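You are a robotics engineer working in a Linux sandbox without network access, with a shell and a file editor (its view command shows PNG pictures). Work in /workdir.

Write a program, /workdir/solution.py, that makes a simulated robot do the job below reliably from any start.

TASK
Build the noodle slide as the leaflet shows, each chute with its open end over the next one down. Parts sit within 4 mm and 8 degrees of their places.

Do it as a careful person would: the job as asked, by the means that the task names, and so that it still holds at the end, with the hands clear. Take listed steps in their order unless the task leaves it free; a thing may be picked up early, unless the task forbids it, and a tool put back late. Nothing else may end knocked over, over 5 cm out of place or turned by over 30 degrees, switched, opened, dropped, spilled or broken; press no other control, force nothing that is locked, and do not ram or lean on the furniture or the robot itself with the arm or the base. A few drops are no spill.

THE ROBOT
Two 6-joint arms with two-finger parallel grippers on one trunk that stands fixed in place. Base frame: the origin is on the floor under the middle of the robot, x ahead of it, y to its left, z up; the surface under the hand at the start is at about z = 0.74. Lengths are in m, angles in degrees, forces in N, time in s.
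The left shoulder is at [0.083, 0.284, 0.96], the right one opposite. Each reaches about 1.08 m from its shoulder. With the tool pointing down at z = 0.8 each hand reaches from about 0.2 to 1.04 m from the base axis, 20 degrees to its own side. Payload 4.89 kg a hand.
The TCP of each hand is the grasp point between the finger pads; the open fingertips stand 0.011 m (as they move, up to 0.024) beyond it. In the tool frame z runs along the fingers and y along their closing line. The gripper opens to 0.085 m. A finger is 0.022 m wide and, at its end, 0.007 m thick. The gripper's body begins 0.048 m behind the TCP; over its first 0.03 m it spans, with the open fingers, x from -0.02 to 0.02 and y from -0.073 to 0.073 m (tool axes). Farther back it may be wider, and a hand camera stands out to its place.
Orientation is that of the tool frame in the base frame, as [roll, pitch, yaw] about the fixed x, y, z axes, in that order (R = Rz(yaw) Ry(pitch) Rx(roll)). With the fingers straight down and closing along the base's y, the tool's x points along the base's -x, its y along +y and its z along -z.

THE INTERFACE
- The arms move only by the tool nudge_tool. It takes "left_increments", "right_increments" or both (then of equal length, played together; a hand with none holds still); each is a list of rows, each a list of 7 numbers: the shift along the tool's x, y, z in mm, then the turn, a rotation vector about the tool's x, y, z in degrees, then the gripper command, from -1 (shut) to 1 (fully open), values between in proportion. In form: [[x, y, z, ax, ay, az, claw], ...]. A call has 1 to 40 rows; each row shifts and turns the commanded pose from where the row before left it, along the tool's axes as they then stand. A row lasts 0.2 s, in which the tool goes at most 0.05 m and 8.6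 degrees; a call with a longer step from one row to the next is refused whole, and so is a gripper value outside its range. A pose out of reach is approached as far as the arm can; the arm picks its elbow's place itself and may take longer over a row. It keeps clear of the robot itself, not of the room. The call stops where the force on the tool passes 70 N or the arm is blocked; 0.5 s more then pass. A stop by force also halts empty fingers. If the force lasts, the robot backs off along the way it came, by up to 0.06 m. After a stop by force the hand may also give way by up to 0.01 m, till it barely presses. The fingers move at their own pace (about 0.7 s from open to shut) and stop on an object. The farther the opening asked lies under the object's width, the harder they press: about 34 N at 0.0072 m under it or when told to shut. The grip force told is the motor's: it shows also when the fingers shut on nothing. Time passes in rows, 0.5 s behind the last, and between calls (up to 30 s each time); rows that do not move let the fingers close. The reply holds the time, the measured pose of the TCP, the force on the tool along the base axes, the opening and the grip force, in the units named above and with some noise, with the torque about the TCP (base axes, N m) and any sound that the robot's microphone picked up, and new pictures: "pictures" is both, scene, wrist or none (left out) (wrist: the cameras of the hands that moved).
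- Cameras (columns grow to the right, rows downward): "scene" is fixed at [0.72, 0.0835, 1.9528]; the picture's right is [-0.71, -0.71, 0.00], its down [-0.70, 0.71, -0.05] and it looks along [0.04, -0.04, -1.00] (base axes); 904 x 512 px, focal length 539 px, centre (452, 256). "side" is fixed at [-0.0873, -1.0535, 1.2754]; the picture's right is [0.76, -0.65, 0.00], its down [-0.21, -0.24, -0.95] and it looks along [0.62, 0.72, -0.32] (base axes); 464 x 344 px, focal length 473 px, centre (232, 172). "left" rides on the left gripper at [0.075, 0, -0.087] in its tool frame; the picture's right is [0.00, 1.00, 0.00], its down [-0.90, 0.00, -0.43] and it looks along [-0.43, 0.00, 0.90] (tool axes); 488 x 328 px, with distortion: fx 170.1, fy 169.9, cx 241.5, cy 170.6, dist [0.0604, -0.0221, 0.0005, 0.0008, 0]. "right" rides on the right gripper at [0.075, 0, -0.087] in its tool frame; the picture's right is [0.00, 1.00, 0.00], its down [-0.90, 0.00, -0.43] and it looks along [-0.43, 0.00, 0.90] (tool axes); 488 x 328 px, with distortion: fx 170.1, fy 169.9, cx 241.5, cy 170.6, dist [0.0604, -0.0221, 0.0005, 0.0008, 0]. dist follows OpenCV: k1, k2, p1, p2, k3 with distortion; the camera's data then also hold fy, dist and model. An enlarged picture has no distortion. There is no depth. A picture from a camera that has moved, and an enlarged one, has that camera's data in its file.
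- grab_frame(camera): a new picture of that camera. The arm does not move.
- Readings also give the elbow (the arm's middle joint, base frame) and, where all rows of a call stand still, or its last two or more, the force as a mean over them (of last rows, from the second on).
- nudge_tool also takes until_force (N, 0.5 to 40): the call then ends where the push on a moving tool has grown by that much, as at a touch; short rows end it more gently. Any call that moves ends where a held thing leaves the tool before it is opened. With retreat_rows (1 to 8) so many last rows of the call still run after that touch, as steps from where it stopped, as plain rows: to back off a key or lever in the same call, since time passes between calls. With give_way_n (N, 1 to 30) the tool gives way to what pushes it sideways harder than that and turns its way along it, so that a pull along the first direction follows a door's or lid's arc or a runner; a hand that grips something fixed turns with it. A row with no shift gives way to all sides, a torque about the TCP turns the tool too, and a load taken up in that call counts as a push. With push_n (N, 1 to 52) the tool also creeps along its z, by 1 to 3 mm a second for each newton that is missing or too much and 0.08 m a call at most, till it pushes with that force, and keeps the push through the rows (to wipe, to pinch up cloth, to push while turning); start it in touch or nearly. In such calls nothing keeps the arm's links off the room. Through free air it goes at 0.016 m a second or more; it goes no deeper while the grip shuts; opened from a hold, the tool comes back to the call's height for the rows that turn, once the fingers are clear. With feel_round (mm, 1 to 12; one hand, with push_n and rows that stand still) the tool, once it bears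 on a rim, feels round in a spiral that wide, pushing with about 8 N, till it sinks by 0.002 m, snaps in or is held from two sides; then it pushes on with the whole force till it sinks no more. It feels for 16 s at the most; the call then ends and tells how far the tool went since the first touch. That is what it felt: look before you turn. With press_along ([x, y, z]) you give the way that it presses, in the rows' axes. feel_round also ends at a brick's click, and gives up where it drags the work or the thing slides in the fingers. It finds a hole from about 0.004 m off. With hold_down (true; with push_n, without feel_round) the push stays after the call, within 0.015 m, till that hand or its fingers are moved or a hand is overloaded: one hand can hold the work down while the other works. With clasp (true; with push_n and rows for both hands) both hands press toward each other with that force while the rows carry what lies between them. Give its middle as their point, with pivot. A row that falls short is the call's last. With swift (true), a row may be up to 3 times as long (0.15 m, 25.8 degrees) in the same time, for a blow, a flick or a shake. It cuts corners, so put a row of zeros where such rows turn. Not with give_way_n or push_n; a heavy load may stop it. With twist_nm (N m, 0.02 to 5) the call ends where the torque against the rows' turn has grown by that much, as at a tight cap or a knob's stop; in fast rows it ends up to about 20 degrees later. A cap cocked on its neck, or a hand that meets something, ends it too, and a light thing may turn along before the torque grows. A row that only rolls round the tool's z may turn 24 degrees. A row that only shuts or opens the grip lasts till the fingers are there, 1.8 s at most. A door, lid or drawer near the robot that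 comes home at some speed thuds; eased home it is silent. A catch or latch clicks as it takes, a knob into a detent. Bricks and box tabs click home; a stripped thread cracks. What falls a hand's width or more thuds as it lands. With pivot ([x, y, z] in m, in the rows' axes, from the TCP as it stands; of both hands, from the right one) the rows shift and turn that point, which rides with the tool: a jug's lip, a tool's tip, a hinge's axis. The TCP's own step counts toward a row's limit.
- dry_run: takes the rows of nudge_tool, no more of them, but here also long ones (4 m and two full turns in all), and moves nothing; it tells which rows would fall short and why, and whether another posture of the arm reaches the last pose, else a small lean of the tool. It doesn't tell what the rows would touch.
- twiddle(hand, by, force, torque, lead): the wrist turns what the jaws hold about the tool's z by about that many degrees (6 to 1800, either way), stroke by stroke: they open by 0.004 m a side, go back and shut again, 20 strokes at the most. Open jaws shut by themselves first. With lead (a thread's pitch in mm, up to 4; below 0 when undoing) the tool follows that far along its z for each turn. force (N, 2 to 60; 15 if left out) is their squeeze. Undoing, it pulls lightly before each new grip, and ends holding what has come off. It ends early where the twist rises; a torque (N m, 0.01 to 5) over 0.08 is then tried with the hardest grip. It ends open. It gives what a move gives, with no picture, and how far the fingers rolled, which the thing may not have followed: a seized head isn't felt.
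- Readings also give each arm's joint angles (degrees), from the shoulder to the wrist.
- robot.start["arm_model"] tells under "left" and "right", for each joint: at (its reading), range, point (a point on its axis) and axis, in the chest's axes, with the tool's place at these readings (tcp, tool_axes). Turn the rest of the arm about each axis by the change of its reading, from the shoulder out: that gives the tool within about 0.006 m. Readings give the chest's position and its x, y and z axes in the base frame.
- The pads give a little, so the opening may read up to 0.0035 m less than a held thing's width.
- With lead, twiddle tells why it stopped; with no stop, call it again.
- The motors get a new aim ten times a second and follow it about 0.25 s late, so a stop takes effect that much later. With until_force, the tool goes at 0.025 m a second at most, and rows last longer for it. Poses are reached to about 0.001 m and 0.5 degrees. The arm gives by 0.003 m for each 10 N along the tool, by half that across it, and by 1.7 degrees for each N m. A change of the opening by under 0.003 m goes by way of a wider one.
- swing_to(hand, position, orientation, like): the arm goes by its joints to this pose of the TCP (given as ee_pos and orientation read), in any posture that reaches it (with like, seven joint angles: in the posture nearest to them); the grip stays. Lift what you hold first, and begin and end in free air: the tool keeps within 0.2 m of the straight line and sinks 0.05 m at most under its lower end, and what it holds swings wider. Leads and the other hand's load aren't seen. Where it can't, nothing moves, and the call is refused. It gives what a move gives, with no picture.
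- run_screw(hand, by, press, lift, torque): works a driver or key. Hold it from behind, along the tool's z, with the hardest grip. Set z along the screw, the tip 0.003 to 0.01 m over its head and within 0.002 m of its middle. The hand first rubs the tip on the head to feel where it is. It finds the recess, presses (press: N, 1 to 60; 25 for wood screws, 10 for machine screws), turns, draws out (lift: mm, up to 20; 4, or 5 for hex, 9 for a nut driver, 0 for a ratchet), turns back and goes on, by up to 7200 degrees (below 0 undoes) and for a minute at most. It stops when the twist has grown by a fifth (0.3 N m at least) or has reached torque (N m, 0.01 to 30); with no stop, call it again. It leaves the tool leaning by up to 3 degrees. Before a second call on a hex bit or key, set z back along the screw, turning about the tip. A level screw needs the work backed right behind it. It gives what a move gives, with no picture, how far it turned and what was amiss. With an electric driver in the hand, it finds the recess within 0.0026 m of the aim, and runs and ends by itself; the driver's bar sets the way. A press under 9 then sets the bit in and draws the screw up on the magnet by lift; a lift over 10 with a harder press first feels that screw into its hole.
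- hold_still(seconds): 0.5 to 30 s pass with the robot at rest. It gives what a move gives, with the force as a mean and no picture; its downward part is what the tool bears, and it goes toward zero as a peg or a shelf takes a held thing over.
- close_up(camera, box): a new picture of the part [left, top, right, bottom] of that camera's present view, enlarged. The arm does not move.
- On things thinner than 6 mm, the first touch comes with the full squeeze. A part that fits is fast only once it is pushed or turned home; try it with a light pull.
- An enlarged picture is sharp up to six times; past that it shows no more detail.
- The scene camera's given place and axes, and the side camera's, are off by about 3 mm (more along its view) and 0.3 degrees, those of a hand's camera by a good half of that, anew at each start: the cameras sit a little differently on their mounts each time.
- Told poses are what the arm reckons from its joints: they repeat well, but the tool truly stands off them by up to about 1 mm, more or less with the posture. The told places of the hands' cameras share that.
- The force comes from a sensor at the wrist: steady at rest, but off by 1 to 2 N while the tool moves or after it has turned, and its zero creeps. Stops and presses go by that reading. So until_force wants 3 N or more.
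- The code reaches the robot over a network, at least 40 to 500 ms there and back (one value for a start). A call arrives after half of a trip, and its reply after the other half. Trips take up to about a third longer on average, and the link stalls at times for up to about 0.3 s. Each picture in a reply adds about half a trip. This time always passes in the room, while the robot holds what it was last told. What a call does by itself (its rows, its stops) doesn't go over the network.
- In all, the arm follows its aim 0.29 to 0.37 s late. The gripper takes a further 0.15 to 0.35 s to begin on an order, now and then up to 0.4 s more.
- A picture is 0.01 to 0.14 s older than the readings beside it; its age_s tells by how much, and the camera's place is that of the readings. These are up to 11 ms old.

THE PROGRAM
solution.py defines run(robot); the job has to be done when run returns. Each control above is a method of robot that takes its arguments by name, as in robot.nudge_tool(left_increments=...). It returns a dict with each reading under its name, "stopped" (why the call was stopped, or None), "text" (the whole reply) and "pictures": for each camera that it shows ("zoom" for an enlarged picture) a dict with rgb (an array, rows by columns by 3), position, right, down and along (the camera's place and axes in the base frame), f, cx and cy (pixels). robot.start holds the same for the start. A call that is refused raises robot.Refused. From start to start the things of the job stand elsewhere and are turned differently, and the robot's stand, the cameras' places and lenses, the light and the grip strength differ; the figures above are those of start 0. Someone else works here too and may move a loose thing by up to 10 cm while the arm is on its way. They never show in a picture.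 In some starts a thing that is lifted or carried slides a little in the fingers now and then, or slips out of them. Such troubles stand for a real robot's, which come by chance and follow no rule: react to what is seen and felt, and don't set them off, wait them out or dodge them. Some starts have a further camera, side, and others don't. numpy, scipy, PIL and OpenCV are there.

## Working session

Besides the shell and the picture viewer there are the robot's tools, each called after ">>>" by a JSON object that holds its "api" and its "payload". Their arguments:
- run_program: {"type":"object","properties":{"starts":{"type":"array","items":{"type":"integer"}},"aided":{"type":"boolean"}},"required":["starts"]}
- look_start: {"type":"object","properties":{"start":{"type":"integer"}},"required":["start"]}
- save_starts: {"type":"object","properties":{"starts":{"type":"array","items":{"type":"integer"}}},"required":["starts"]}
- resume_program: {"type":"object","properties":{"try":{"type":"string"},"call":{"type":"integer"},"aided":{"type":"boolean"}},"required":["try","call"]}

Start 0 reads:
time_s: 0.0
left_ee_pos: [0.6537, 0.386, 0.9833]
left_orientation: [180.0, 0.0, 180.0]
left_contact_force: [0.0, 0.0, 0.0]
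left_torque: [0.0, 0.0, 0.0]
left_grip_width: 0.0853
left_grip_force: 0.0
left_joint angles: [-9.8, 15.7, 0.0, 95.9, 111.5, 90.0, -9.8]
left_elbow: [0.1741, 0.4329, 1.3691]
right_ee_pos: [0.6288, -0.1761, 1.0214]
right_orientation: [180.0, -0.1, -180.0]
right_contact_force: [0.0, 0.0, 0.0]
right_torque: [0.0, 0.0, 0.0]
right_grip_width: 0.0853
right_grip_force: 0.0
right_joint angles: [10.7, 17.3, 0.0, 87.8, 105.1, 90.0, 10.7]
right_elbow: [0.1829, -0.3901, 1.366]
chest position: [-0.0, -0.0, 0.9602]
chest axes: [[1.0, -0.0004, 0.0], [0.0004, 1.0, 0.0], [0.0, 0.0, 1.0]]
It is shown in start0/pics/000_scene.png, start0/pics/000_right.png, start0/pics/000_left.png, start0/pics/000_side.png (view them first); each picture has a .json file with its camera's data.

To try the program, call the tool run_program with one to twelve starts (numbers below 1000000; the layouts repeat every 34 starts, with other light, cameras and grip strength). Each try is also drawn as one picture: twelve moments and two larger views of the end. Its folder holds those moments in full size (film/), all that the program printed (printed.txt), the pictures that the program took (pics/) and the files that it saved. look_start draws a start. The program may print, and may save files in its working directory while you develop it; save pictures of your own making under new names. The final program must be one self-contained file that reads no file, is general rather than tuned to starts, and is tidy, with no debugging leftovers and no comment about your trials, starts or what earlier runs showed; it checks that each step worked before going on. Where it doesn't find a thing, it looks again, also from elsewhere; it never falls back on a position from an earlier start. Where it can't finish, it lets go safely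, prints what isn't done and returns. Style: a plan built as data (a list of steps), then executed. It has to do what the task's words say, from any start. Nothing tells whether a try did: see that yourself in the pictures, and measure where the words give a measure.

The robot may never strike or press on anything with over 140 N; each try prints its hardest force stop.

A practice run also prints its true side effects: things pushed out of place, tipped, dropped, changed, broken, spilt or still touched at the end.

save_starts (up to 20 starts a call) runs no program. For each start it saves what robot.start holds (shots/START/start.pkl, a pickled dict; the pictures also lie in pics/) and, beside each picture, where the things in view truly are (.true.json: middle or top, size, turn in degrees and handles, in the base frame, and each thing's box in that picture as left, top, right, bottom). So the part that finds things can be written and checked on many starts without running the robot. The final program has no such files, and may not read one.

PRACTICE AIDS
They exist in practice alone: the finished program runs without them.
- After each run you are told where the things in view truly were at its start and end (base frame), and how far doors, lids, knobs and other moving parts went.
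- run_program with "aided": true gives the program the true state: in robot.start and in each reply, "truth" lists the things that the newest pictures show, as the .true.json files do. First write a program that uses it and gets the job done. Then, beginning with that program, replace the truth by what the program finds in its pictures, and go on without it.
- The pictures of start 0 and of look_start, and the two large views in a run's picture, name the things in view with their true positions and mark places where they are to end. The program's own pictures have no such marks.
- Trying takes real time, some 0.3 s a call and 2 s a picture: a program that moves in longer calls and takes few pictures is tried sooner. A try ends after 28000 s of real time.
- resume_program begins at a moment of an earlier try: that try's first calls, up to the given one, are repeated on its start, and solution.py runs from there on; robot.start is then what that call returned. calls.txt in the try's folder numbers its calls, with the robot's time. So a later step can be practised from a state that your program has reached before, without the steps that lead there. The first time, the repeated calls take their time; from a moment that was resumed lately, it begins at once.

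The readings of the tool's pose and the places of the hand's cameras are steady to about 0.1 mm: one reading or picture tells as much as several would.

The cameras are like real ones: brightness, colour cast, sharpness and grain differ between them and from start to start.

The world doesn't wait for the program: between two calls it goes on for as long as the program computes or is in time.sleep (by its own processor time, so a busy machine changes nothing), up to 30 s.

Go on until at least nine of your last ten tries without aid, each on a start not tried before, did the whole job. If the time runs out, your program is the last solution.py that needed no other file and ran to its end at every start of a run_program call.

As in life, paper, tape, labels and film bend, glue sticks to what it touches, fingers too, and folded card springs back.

```bash
cd /workdir; ls -laR . | head -50; for f in start0/pics/*.json; do echo $f; cat $f; echo; done; nproc; free -g; python3 -c "import cv2, scipy, numpy; print(cv2.__version__, scipy.__version__, numpy.__version__)"; pip list 2>/dev/null
```

```text
.:
total 16
drwxr-xr-x  4 agent agent 4096 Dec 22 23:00 .
drwxr-xr-x 22 root  root  4096 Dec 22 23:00 ..
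drwxr-xr-x  2 agent agent 4096 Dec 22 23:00 pics
drwxr-xr-x  3 agent agent 4096 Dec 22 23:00 start0

./pics:
total 8
drwxr-xr-x 2 agent agent 4096 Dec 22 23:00 .
drwxr-xr-x 4 agent agent 4096 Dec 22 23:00 ..

./start0:
total 12
drwxr-xr-x 3 agent agent 4096 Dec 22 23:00 .
drwxr-xr-x 4 agent agent 4096 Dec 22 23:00 ..
drwxr-xr-x 2 agent agent 4096 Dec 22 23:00 pics

./start0/pics:
total 1480
drwxr-xr-x 2 agent agent   4096 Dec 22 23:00 .
drwxr-xr-x 3 agent agent   4096 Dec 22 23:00 ..
-rw-r--r-- 1 agent agent    273 Jan  1  1970 000_left.json
-rw-r--r-- 1 agent agent 246375 Jan  1  1970 000_left.png
-rw-r--r-- 1 agent agent    273 Jan  1  1970 000_right.json
-rw-r--r-- 1 agent agent 247681 Jan  1  1970 000_right.png
-rw-r--r-- 1 agent agent    197 Jan  1  1970 000_scene.json
-rw-r--r-- 1 agent agent 705843 Jan  1  1970 000_scene.png
-rw-r--r-- 1 agent agent    199 Jan  1  1970 000_side.json
-rw-r--r-- 1 agent agent 281460 Jan  1  1970 000_side.png
start0/pics/000_left.json
{"position": [0.5788, 0.386, 1.0703], "right": [0.0008, 1.0, 0.0001], "down": [0.9023, -0.0007, 0.4311], "along": [0.4311, -0.0001, -0.9023], "f": 170.1, "cx": 241.5, "cy": 170.6, "fy": 169.9, "dist": [0.0604, -0.0221, 0.0005, 0.0008, 0], "model": "radial", "age_s": 0.016}
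start0/pics/000_right.json
{"position": [0.5534, -0.176, 1.1085], "right": [0.0007, 1.0, 0.0007], "down": [0.9026, -0.0009, 0.4304], "along": [0.4304, 0.0004, -0.9026], "f": 170.1, "cx": 241.5, "cy": 170.6, "fy": 169.9, "dist": [0.0604, -0.0221, 0.0005, 0.0008, 0], "model": "radial", "age_s": 0.036}
start0/pics/000_scene.json
{"position": [0.72, 0.0835, 1.9528], "right": [-0.7086, -0.7056, 0.0], "down": [-0.7047, 0.7077, -0.0502], "along": [0.0354, -0.0356, -0.9987], "f": 538.9, "cx": 452.0, "cy": 256.0, "age_s": 0.017}
start0/pics/000_side.json
{"position": [-0.0873, -1.0535, 1.2754], "right": [0.7579, -0.6524, 0.0], "down": [-0.2063, -0.2397, -0.9487], "along": [0.6189, 0.719, -0.3162], "f": 472.6, "cx": 232.0, "cy": 172.0, "age_s": 0.027}
2
               total        used        free      shared  buff/cache   available
Mem:               3           0           3           0           0           3
Swap:              0           0           0
4.12.0 1.16.1 2.3.5
```

View /workdir/start0/pics/000_scene.png

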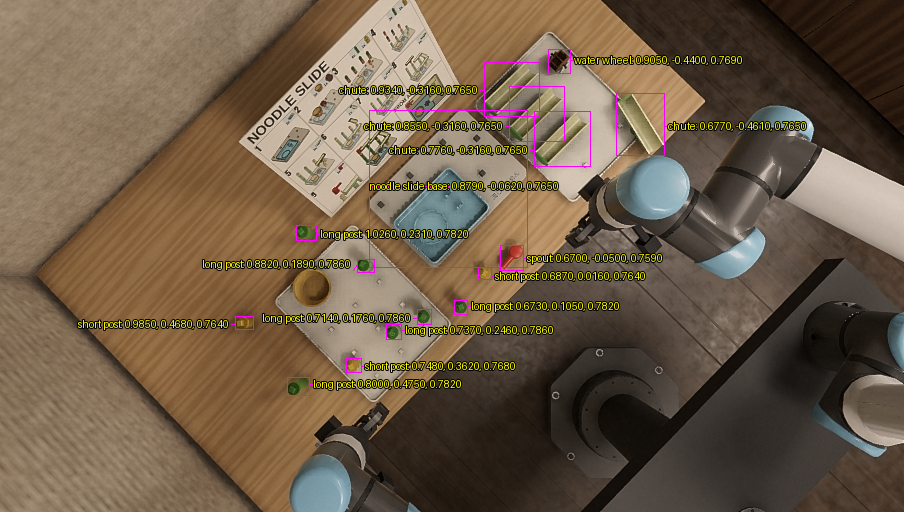

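View /workdir/start0/pics/000_right.png

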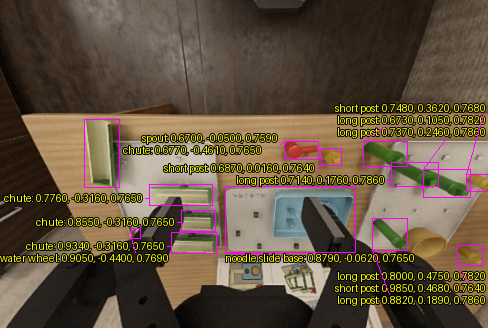

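View /workdir/start0/pics/000_left.png

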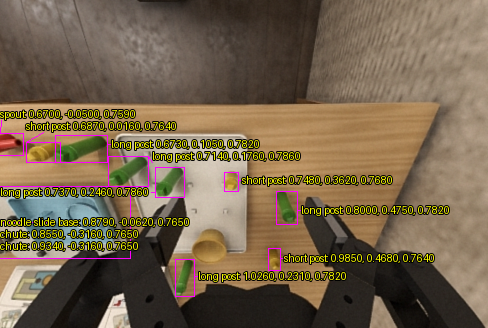

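View /workdir/start0/pics/000_side.png

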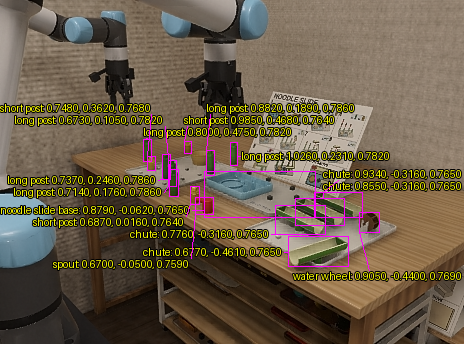

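>>> {"api": "save_starts", "payload": {"starts": [0,1,2,3,4,5,6,7,8,9,10,11,12,13,14,15,16,17,18,19]}}

```text
shots/0: start.pkl, pics/000_scene.true.json, pics/000_right.true.json, pics/000_left.true.json, pics/000_side.true.json
shots/1: start.pkl, pics/000_scene.true.json, pics/000_right.true.json, pics/000_left.true.json, pics/000_side.true.json
shots/2: start.pkl, pics/000_scene.true.json, pics/000_right.true.json, pics/000_left.true.json, pics/000_side.true.json
shots/3: start.pkl, pics/000_scene.true.json, pics/000_right.true.json, pics/000_left.true.json, pics/000_side.true.json
shots/4: start.pkl, pics/000_scene.true.json, pics/000_right.true.json, pics/000_left.true.json, pics/000_side.true.json
shots/5: start.pkl, pics/000_scene.true.json, pics/000_right.true.json, pics/000_left.true.json, pics/000_side.true.json
shots/6: start.pkl, pics/000_scene.true.json, pics/000_right.true.json, pics/000_left.true.json, pics/000_side.true.json
shots/7: start.pkl, pics/000_scene.true.json, pics/000_right.true.json, pics/000_left.true.json, pics/000_side.true.json
shots/8: start.pkl, pics/000_scene.true.json, pics/000_right.true.json, pics/000_left.true.json, pics/000_side.true.json
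shots/9: start.pkl, pics/000_scene.true.json, pics/000_right.true.json, pics/000_left.true.json, pics/000_side.true.json
shots/10: start.pkl, pics/000_scene.true.json, pics/000_right.true.json, pics/000_left.true.json, pics/000_side.true.json
shots/11: start.pkl, pics/000_scene.true.json, pics/000_right.true.json, pics/000_left.true.json, pics/000_side.true.json
shots/12: start.pkl, pics/000_scene.true.json, pics/000_right.true.json, pics/000_left.true.json, pics/000_side.true.json
shots/13: start.pkl, pics/000_scene.true.json, pics/000_right.true.json, pics/000_left.true.json, pics/000_side.true.json
shots/14: start.pkl, pics/000_scene.true.json, pics/000_right.true.json, pics/000_left.true.json, pics/000_side.true.json
shots/15: start.pkl, pics/000_scene.true.json, pics/000_right.true.json, pics/000_left.true.json, pics/000_side.true.json
shots/16: start.pkl, pics/000_scene.true.json, pics/000_right.true.json, pics/000_left.true.json, pics/000_side.true.json
shots/17: start.pkl, pics/000_scene.true.json, pics/000_right.true.json, pics/000_left.true.json, pics/000_side.true.json
shots/18: start.pkl, pics/000_scene.true.json, pics/000_right.true.json, pics/000_left.true.json, pics/000_side.true.json
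shots/19: start.pkl, pics/000_scene.true.json, pics/000_right.true.json, pics/000_left.true.json, pics/000_side.true.json
```

```bash
cd /workdir; cat > solution.py <<'E'
def run(robot):
    print({k:v for k,v in robot.start.items() if k!='pictures'})
    for box in ([235,0,475,220],[240,110,350,220],[290,60,400,170],[340,0,450,110],[360,60,470,170],[365,105,530,270],[470,30,670,200],[440,230,540,320],[270,220,450,410]):
        r=robot.close_up(camera='scene',box=box)
        print(r['text'], r['pictures']['zoom']['rgb'].shape)
    for box in ([240,85,380,200],[195,150,310,235],[270,190,390,275],[130,130,230,225]):
        r=robot.close_up(camera='side',box=box)
        print(r['text'], r['pictures']['zoom']['rgb'].shape)
E
```

```text
(no output)
```

>>> {"api": "run_program", "payload": {"starts": [0], "aided": true}}

```text
start 0: the program ran to its end; ended at 3 s after 13 calls; force stops 0; side effects: none; picture: runs/002_start0/film.png
truly, at the start (base frame, m): noodle slide base middle [0.879, -0.062, 0.765], turned -89.0 degrees; short post middle [0.687, 0.016, 0.764], turned -65.0 degrees; chute middle [0.677, -0.461, 0.765], turned 167.0 degrees; long post middle [0.737, 0.246, 0.786], turned -176.0 degrees; chute middle [0.776, -0.316, 0.765], turned -90.0 degrees; long post middle [0.8, 0.475, 0.782], turned -157.0 degrees; short post middle [0.985, 0.468, 0.764], turned -38.0 degrees; chute middle [0.855, -0.316, 0.765], turned -90.0 degrees; long post middle [0.714, 0.176, 0.786], turned -77.0 degrees; long post middle [1.026, 0.231, 0.782], turned 83.0 degrees; chute middle [0.934, -0.316, 0.765], turned -90.0 degrees; long post middle [0.882, 0.189, 0.786], turned -74.0 degrees; long post middle [0.673, 0.105, 0.782], turned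 154.0 degrees; short post middle [0.748, 0.362, 0.768], turned 77.0 degrees; spout middle [0.67, -0.05, 0.759], turned 94.0 degrees; water wheel middle [0.905, -0.44, 0.769], turned -90.0 degrees
truly, at the end (base frame, m): noodle slide base middle [0.879, -0.062, 0.765], turned -89.0 degrees; short post middle [0.687, 0.016, 0.764], turned -65.0 degrees; chute middle [0.677, -0.461, 0.765], turned 167.0 degrees; long post middle [0.737, 0.246, 0.786], turned -176.0 degrees; chute middle [0.776, -0.316, 0.765], turned -90.0 degrees; long post middle [0.8, 0.475, 0.782], turned -157.0 degrees; short post middle [0.985, 0.468, 0.764], turned -38.0 degrees; chute middle [0.855, -0.316, 0.765], turned -90.0 degrees; long post middle [0.714, 0.176, 0.786], turned -77.0 degrees; long post middle [1.026, 0.231, 0.782], turned 83.0 degrees; chute middle [0.934, -0.316, 0.765], turned -90.0 degrees; long post middle [0.882, 0.189, 0.786], turned -74.0 degrees; long post middle [0.673, 0.105, 0.782], turned 154.0 degrees; short post middle [0.748, 0.362, 0.768], turned 77.0 degrees; spout middle [0.67, -0.05, 0.759], turned 94.0 degrees; water wheel middle [0.905, -0.44, 0.769], turned -90.0 degrees
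 {'name': 'spout', 'centre': [0.67, -0.05, 0.759], 'size': [0.063, 0.03, 0.038], 'yaw': 94.0, 'tilt': 0, 'foot_top_z': [0.74, 0.778]}, {'name': 'water wheel', 'centre': [0.905, -0.44, 0.769], 'size': [0.044, 0.048, 0.044], 'yaw': -90.0, 'tilt': 11, 'foot_top_z': [0.743, 0.795]}], 'arm_model': {'left': {'at': [-9.79, 15.66, 0.0, 95.89, 111.54, 90.0, -9.79], 'range': [[-170.0, 170.0], [-95.0, 112.0], [0.0, 0.0], [2.0, 164.0], [-66.0, 273.0], [-170.0, 170.0], [-175.0, 175.0]], 'point': [[0.06, 0.42, 0.0], [0.0835, 0.284, 0.0], [0.0835, 0.284, 0.0], [0.1742, 0.4326, 0.4092], [0.5335, 0.4946, 0.2653], [0.5551, 0.3694, 0.2653], [0.6536, 0.3864, 0.1653]], 'axis': [[0.0, 0.0, -1.0], [-0.17, 0.9854, 0.0], [0.0, 0.0, 0.0], [-0.17, 0.9854, 0.0], [0.17, -0.9854, 0.0], [0.9854, 0.17, -0.0001], [0.0001, 0.0001, 1.0]], 'slides': [False, False, False, False, False, False, False], 'tcp': [0.6536, 0.3864, 0.0232], 'tool_axes': [[-1.0, 0.0, 0.0001], [0.0, 1.0, -0.0001], [-0.0001, -0.0001, -1.0]]}, 'right': {'at': [10.71, 17.29, 0.0, 87.82, 105.06, 89.96, 10.71], 'range': [[-170.0, 170.0], [-95.0, 112.0], [0.0, 0.0], [2.0, 164.0], [-66.0, 273.0], [-170.0, 170.0], [-175.0, 175.0]], 'point': [[0.06, -0.42, 0.0], [0.0344, -0.2844, 0.0], [0.0344, -0.2844, 0.0], [0.1828, -0.3896, 0.4058], [0.5547, -0.3193, 0.3036], [0.5311, -0.1945, 0.3036], [0.6292, -0.1759, 0.2036]], 'axis': [[0.0, 0.0, 1.0], [-0.1858, 0.9826, 0.0], [0.0, 0.0, 0.0], [-0.1858, 0.9826, 0.0], [0.1858, -0.9826, 0.0], [-0.9826, -0.1858, 0.0008], [-0.0009, 0.0005, -1.0]], 'slides': [False, False, False, False, False, False, False], 'tcp': [0.6291, -0.1758, 0.0615], 'tool_axes': [[-1.0, 0.0001, 0.0009], [0.0001, 1.0, 0.0005], [-0.0009, 0.0005, -1.0]]}}}
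2.33 times; it has an f, cx and cy of its own (512, 904, 3)
4.65 times; it has an f, cx and cy of its own (512, 904, 3)
4.65 times; it has an f, cx and cy of its own (512, 904, 3)
4.65 times; it has an f, cx and cy of its own (512, 904, 3)
4.65 times; it has an f, cx and cy of its own (512, 904, 3)
3.10 times; it has an f, cx and cy of its own (512, 904, 3)
3.01 times; it has an f, cx and cy of its own (512, 904, 3)
5.69 times; it has an f, cx and cy of its own (512, 904, 3)
2.69 times; it has an f, cx and cy of its own (512, 904, 3)
2.99 times; it has an f, cx and cy of its own (344, 464, 3)
4.03 times; it has an f, cx and cy of its own (344, 464, 3)
3.87 times; it has an f, cx and cy of its own (344, 464, 3)
3.62 times; it has an f, cx and cy of its own (344, 464, 3)
```

```bash
cd /workdir; ls -R runs | head -60; cat shots/0/pics/000_scene.true.json; ls shots/0/pics; head -c 5000 runs/002_start0/printed.txt
```

```text
runs:
002_start0

runs/002_start0:
calls.txt
film
film.png
pics
printed.txt
solution.py

runs/002_start0/film:
00_0s.png
01_0s.png
02_0s.png
03_0s.png
04_0s.png
05_0s.png
06_3s.png
07_3s.png
08_3s.png
09_3s.png
10_3s.png
11_3s.png

runs/002_start0/pics:
000_left.json
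000_left.png
000_right.json
000_right.png
000_scene.json
000_scene.png
000_side.json
000_side.png
001_zoom.json
001_zoom.png
002_zoom.json
002_zoom.png
003_zoom.json
003_zoom.png
004_zoom.json
004_zoom.png
005_zoom.json
005_zoom.png
006_zoom.json
006_zoom.png
007_zoom.json
007_zoom.png
008_zoom.json
008_zoom.png
009_zoom.json
009_zoom.png
010_zoom.json
010_zoom.png
011_zoom.json
011_zoom.png
012_zoom.json
012_zoom.png
013_zoom.json
013_zoom.png
{"time_s": 0.0, "things": [{"name": "noodle slide base", "centre": [0.879, -0.062, 0.765], "size": [0.31, 0.214, 0.05], "yaw": -89.0, "tilt": 0, "foot_top_z": [0.74, 0.79], "box": [369, 110, 527, 267]}, {"name": "short post", "centre": [0.687, 0.016, 0.764], "size": [0.026, 0.026, 0.048], "yaw": -65.0, "tilt": 0, "foot_top_z": [0.74, 0.788], "box": [478, 267, 491, 279]}, {"name": "chute", "centre": [0.677, -0.461, 0.765], "size": [0.135, 0.041, 0.041], "yaw": 167.0, "tilt": 0, "foot_top_z": [0.744, 0.785], "box": [616, 93, 664, 155]}, {"name": "long post", "centre": [0.737, 0.246, 0.786], "size": [0.026, 0.026, 0.084], "yaw": -176.0, "tilt": 0, "foot_top_z": [0.744, 0.828], "box": [386, 324, 401, 339]}, {"name": "chute", "centre": [0.776, -0.316, 0.765], "size": [0.135, 0.041, 0.041], "yaw": -90.0, "tilt": 0, "foot_top_z": [0.744, 0.785], "box": [534, 111, 590, 166]}, {"name": "long post", "centre": [0.8, 0.475, 0.782], "size": [0.026, 0.026, 0.084], "yaw": -157.0, "tilt": 0, "foot_top_z": [0.74, 0.824], "box": [287, 377, 309, 395]}, {"name": "short post", "centre": [0.985, 0.468, 0.764], "size": [0.026, 0.026, 0.048], "yaw": -38.0, "tilt": 0, "foot_top_z": [0.74, 0.788], "box": [235, 316, 253, 329]}, {"name": "chute", "centre": [0.855, -0.316, 0.765], "size": [0.135, 0.041, 0.041], "yaw": -90.0, "tilt": 0, "foot_top_z": [0.744, 0.785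], "box": [509, 86, 564, 141]}, {"name": "long post", "centre": [0.714, 0.176, 0.786], "size": [0.026, 0.026, 0.084], "yaw": -77.0, "tilt": 0, "foot_top_z": [0.744, 0.828], "box": [417, 309, 431, 324]}, {"name": "long post", "centre": [1.026, 0.231, 0.782], "size": [0.026, 0.026, 0.084], "yaw": 83.0, "tilt": 0, "foot_top_z": [0.74, 0.824], "box": [296, 225, 316, 240]}, {"name": "chute", "centre": [0.934, -0.316, 0.765], "size": [0.135, 0.041, 0.041], "yaw": -90.0, "tilt": 0, "foot_top_z": [0.744, 0.785], "box": [484, 62, 539, 116]}, {"name": "long post", "centre": [0.882, 0.189, 0.786], "size": [0.026, 0.026, 0.084], "yaw": -74.0, "tilt": 0, "foot_top_z": [0.744, 0.828], "box": [357, 259, 374, 272]}, {"name": "long post", "centre": [0.673, 0.105, 0.782], "size": [0.026, 0.026, 0.084], "yaw": 154.0, "tilt": 0, "foot_top_z": [0.74, 0.824], "box": [454, 300, 467, 314]}, {"name": "short post", "centre": [0.748, 0.362, 0.768], "size": [0.026, 0.026, 0.048], "yaw": 77.0, "tilt": 0, "foot_top_z": [0.744, 0.792], "box": [346, 358, 361, 372]}, {"name": "spout", "centre": [0.67, -0.05, 0.759], "size": [0.063, 0.03, 0.038], "yaw": 94.0, "tilt": 0, "foot_top_z": [0.74, 0.778], "box": [500, 245, 523, 270]}, {"name": "water wheel", "centre": [0.905, -0.44, 0.769], "size": [0.044, 0.048, 0.044], "yaw": -90.0, "tilt": 11, "foot_top_z": [0.743, 0.795], "box": [548, 49, 570, 73]}]}000_left.json
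000_left.png
000_left.true.json
000_right.json
000_right.png
000_right.true.json
000_scene.json
000_scene.png
000_scene.true.json
000_side.json
000_side.png
000_side.true.json
{'stopped': None, 'text': 'time_s: 0.0\nleft_ee_pos: [0.6537, 0.386, 0.9833]\nleft_orientation: [180.0, 0.0, 180.0]\nleft_contact_force: [0.0, 0.0, 0.0]\nleft_torque: [0.0, 0.0, 0.0]\nleft_grip_width: 0.0853\nleft_grip_force: 0.0\nleft_joint angles: [-9.8, 15.7, 0.0, 95.9, 111.5, 90.0, -9.8]\nleft_elbow: [0.1741, 0.4329, 1.3691]\nright_ee_pos: [0.6288, -0.1761, 1.0214]\nright_orientation: [180.0, -0.1, -180.0]\nright_contact_force: [0.0, 0.0, 0.0]\nright_torque: [0.0, 0.0, 0.0]\nright_grip_width: 0.0853\nright_grip_force: 0.0\nright_joint angles: [10.7, 17.3, 0.0, 87.8, 105.1, 90.0, 10.7]\nright_elbow: [0.1829, -0.3901, 1.366]\nchest position: [-0.0, -0.0, 0.9602]\nchest axes: [[1.0, -0.0004, 0.0], [0.0004, 1.0, 0.0], [0.0, 0.0, 1.0]]', 'time_s': 0.0, 'left_ee_pos': [0.6537, 0.386, 0.9833], 'left_orientation': [180.0, 0.0, 180.0], 'left_contact_force': [0.0, 0.0, 0.0], 'left_torque': [0.0, 0.0, 0.0], 'left_grip_width': 0.0853, 'left_grip_force': 0.0, 'left_joint angles': [-9.8, 15.7, 0.0, 95.9, 111.5, 90.0, -9.8], 'left_elbow': [0.1741, 0.4329, 1.3691], 'right_ee_pos': [0.6288, -0.1761, 1.0214], 'right_orientation': [180.0, -0.1, -180.0], 'right_contact_force': [0.0, 0.0, 0.0], 'right_torque': [0.0, 0.0, 0.0], 'right_grip_width': 0.0853, 'right_grip_force': 0.0, 'right_joint angles': [10.7, 17.3, 0.0, 87.8, 105.1, 90.0, 10.7], 'right_elbow': [0.1829, -0.3901, 1.366], 'chest position': [-0.0, -0.0, 0.9602], 'chest axes': [[1.0, -0.0004, 0.0], [0.0004, 1.0, 0.0], [0.0, 0.0, 1.0]], 'truth': [{'name': 'noodle slide base', 'centre': [0.879, -0.062, 0.765], 'size': [0.31, 0.214, 0.05], 'yaw': -89.0, 'tilt':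 0, 'foot_top_z': [0.74, 0.79]}, {'name': 'short post', 'centre': [0.687, 0.016, 0.764], 'size': [0.026, 0.026, 0.048], 'yaw': -65.0, 'tilt': 0, 'foot_top_z': [0.74, 0.788]}, {'name': 'chute', 'centre': [0.677, -0.461, 0.765], 'size': [0.135, 0.041, 0.041], 'yaw': 167.0, 'tilt': 0, 'foot_top_z': [0.744, 0.785]}, {'name': 'long post', 'centre': [0.737, 0.246, 0.786], 'size': [0.026, 0.026, 0.084], 'yaw': -176.0, 'tilt': 0, 'foot_top_z': [0.744, 0.828]}, {'name': 'chute', 'centre': [0.776, -0.316, 0.765], 'size': [0.135, 0.041, 0.041], 'yaw': -90.0, 'tilt': 0, 'foot_top_z': [0.744, 0.785]}, {'name': 'long post', 'centre': [0.8, 0.475, 0.782], 'size': [0.026, 0.026, 0.084], 'yaw': -157.0, 'tilt': 0, 'foot_top_z': [0.74, 0.824]}, {'name': 'short post', 'centre': [0.985, 0.468, 0.764], 'size': [0.026, 0.026, 0.048], 'yaw': -38.0, 'tilt': 0, 'foot_top_z': [0.74, 0.788]}, {'name': 'chute', 'centre': [0.855, -0.316, 0.765], 'size': [0.135, 0.041, 0.041], 'yaw': -90.0, 'tilt': 0, 'foot_top_z': [0.744, 0.785]}, {'name': 'long post', 'centre': [0.714, 0.176, 0.786], 'size': [0.026, 0.026, 0.084], 'yaw': -77.0, 'tilt': 0, 'foot_top_z': [0.744, 0.828]}, {'name': 'long post', 'centre': [1.026, 0.231, 0.782], 'size': [0.026, 0.026, 0.084], 'yaw': 83.0, 'tilt': 0, 'foot_top_z': [0.74, 0.824]}, {'name': 'chute', 'centre': [0.934, -0.316, 0.765], 'size': [0.135, 0.041, 0.041], 'yaw': -90.0, 'tilt': 0, 'foot_top_z': [0.744, 0.785]}, {'name': 'long post', 'centre': [0.882, 0.189, 0.786], 'size': [0.026, 0.026, 0.084], 'yaw': -74.0, 'tilt': 0, 'foot_top_z': [0.744, 0.828]}, {'name': 'long post', 'centre': [0.673, 0.105, 0.782], 'size': [0.026, 0.026, 0.084], 'yaw': 154.0, 'tilt': 0, 'foot_top_z': [0.74, 0.824]}, {'name': 'short post', 'centre': [0.748, 0.362, 0.768], 'size': [0.026, 0.026, 0.048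], 'yaw': 77.0, 'tilt': 0, 'foot_top_z': [0.744, 0.792]}, {'name': 'spout', 'centre': [0.67, -0.05, 0.759], 'size': [0.063, 0.03, 0.038], 'yaw': 94.0, 'tilt': 0, 'foot_top_z': [0.74, 0.778]}, {'name': 'water wheel', 'centre': [0.905, -0.44, 0.769], 'size': [0.044, 0.048, 0.044], 'yaw': -90.0, 'tilt': 11, 'foot_top_z': [0.743, 0.795]}], 'arm_model': {'left': {'at': [-9.79, 15.66, 0.0, 95.89, 111.54, 90.0, -9.79], 'range': [[-170.0, 170.0], [-95.0, 112.0], [0.0, 0.0], [2.0, 164.0], [-66.0, 273.0], [-170.0, 170.0], [-175.0, 175.0]], 'point': [[0.06, 0.42, 0.0], [0.0835, 0.284, 0.0], [0.0835, 0.284, 0.0], [0.1742, 0.4326, 0.4092], [0.5335, 0.4946, 0.2653], [0.5551, 0.3694, 0.2653], [0.6536, 0.3864, 0.1653]], 'axis': [[0.0, 0.0, -1.0], [-0.17, 0.9854, 0.0], [0.0, 0.0, 0.0], [-0.17, 0.9854, 0.0], [0.17, -0.9854, 0.0], [0.9854, 0.17, -0.0001], [0.0001, 0.0001, 1.0]], 'slides': [False, False, False, False, False, False, False], 'tcp': [0.6536, 0.3864, 0.0232], 'tool_axes': [[-1.0, 0.0, 0.0001], [0.0, 1.0, -0.0001], [-0.0001, -0.0001, -1.0]]}, 'right': {'at': [10.71, 17.29, 0.0, 87.82, 105.06, 89.96, 10.71], 'range': [[-170.0, 170.0], [-95.0, 112.0], [0.0, 0.0], [2.0, 164.0], [-66.0, 273.0], [-170.0, 170.0], [-175.0, 175.0]], 'point': [[0.06, -0.42, 0.0], [0.0344, -0.2844, 0.0], [0.0344, -0.2844, 0.0], [0.1828, -0.3896, 0.4058], [0.5547, -0.3193, 0.3036], [0.5311, -0.1945, 0.3036], [0.6292, -0.1759, 0.2036]], 'axis': [[0.0, 0.0, 1.0], [-0.1858, 0.9826, 0.0], [0.0, 0.0, 0.0], [-0.1858, 0.9826, 0.0], [0.1858, -0.9826, 0.0], [-0.9826, -0.1858, 0.0008], 
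```

View /workdir/runs/002_start0/pics/001_zoom.png

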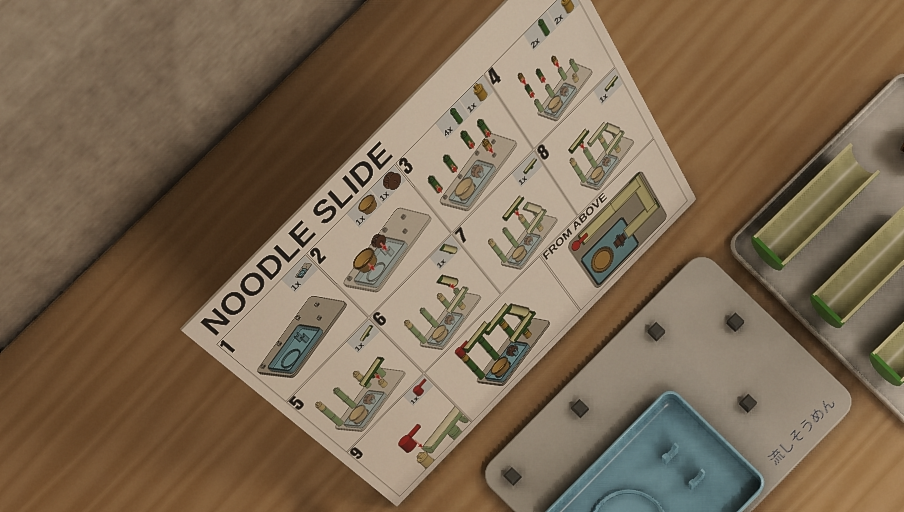

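View /workdir/runs/002_start0/pics/006_zoom.png

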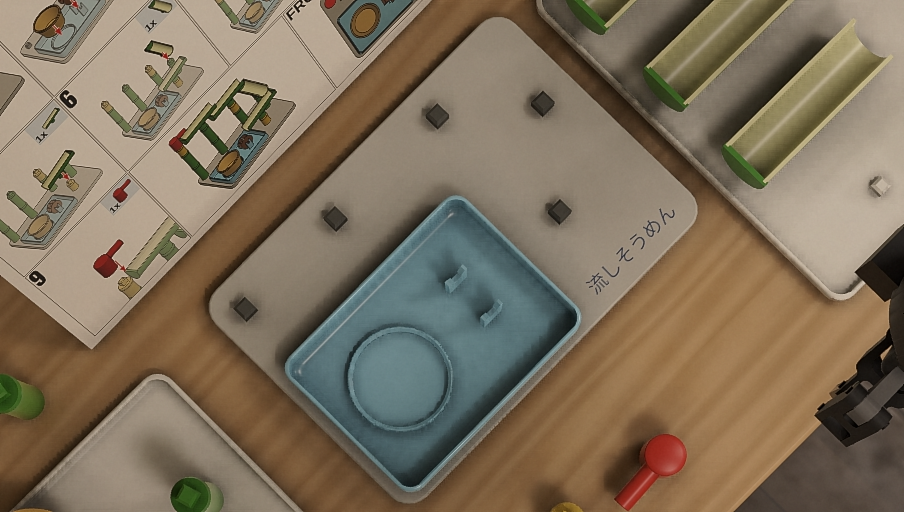

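View /workdir/runs/002_start0/pics/010_zoom.png

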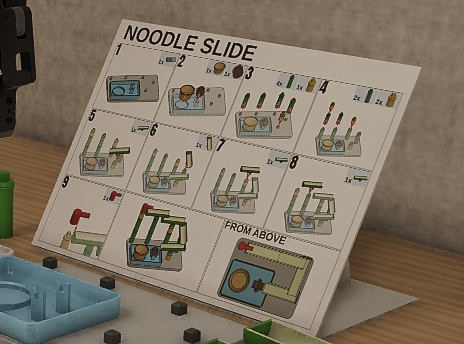

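View /workdir/runs/002_start0/pics/002_zoom.png

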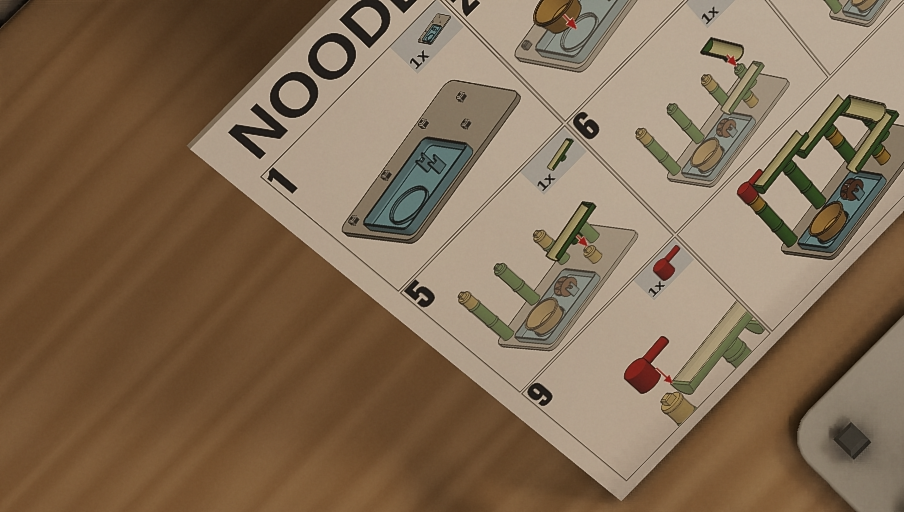

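View /workdir/runs/002_start0/pics/007_zoom.png

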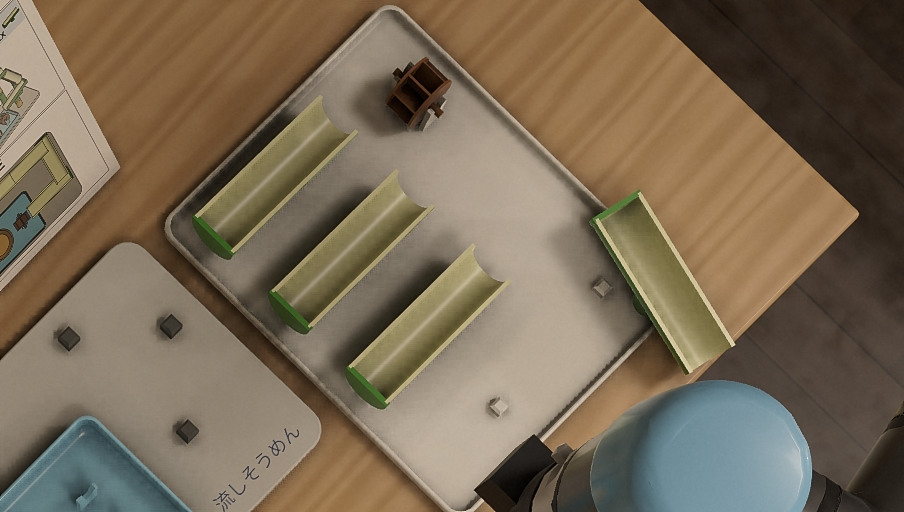

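View /workdir/runs/002_start0/pics/009_zoom.png

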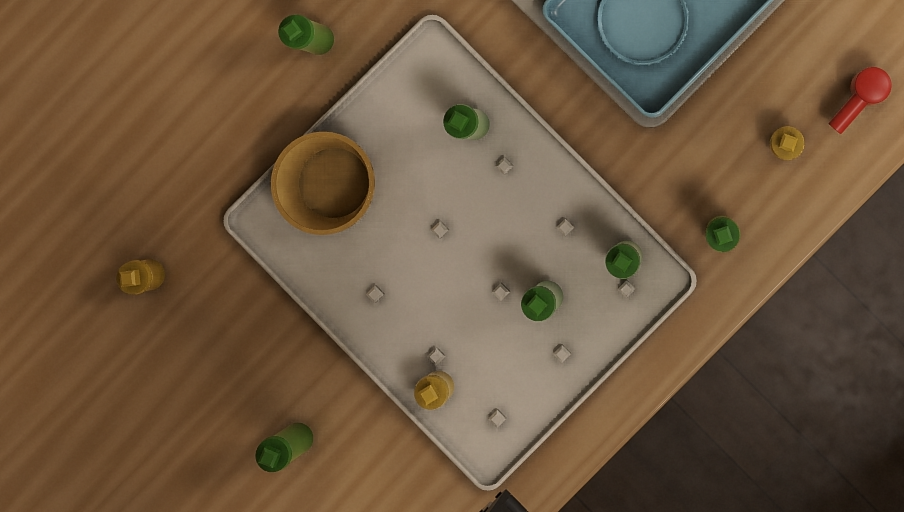

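```bash
cd /workdir; mkdir -p dev; cat > dev/mont.py <<'E'
import sys, cv2, numpy as np
def mont(files,out,cols,scale=1.0):
    ims=[cv2.imread(f) if isinstance(f,str) else f for f in files]
    ims=[cv2.resize(i,None,fx=scale,fy=scale,interpolation=cv2.INTER_AREA if scale<1 else cv2.INTER_CUBIC) for i in ims]
    h=max(i.shape[0] for i in ims); w=max(i.shape[1] for i in ims)
    rows=(len(ims)+cols-1)//cols
    M=np.zeros((rows*h,cols*w,3),np.uint8)
    for k,i in enumerate(ims):
        if i.ndim==2: i=cv2.cvtColor(i,cv2.COLOR_GRAY2BGR)
        M[k//cols*h:k//cols*h+i.shape[0],k%cols*w:k%cols*w+i.shape[1]]=i
    cv2.imwrite(out,M)
if __name__=='__main__':
    mont(sys.argv[4:],sys.argv[1],int(sys.argv[2]),float(sys.argv[3]))
E
python3 dev/mont.py dev/m.png 2 1.0 shots/{1,2,3,4,5,6}/pics/000_scene.png
```

```text
(no output)
```

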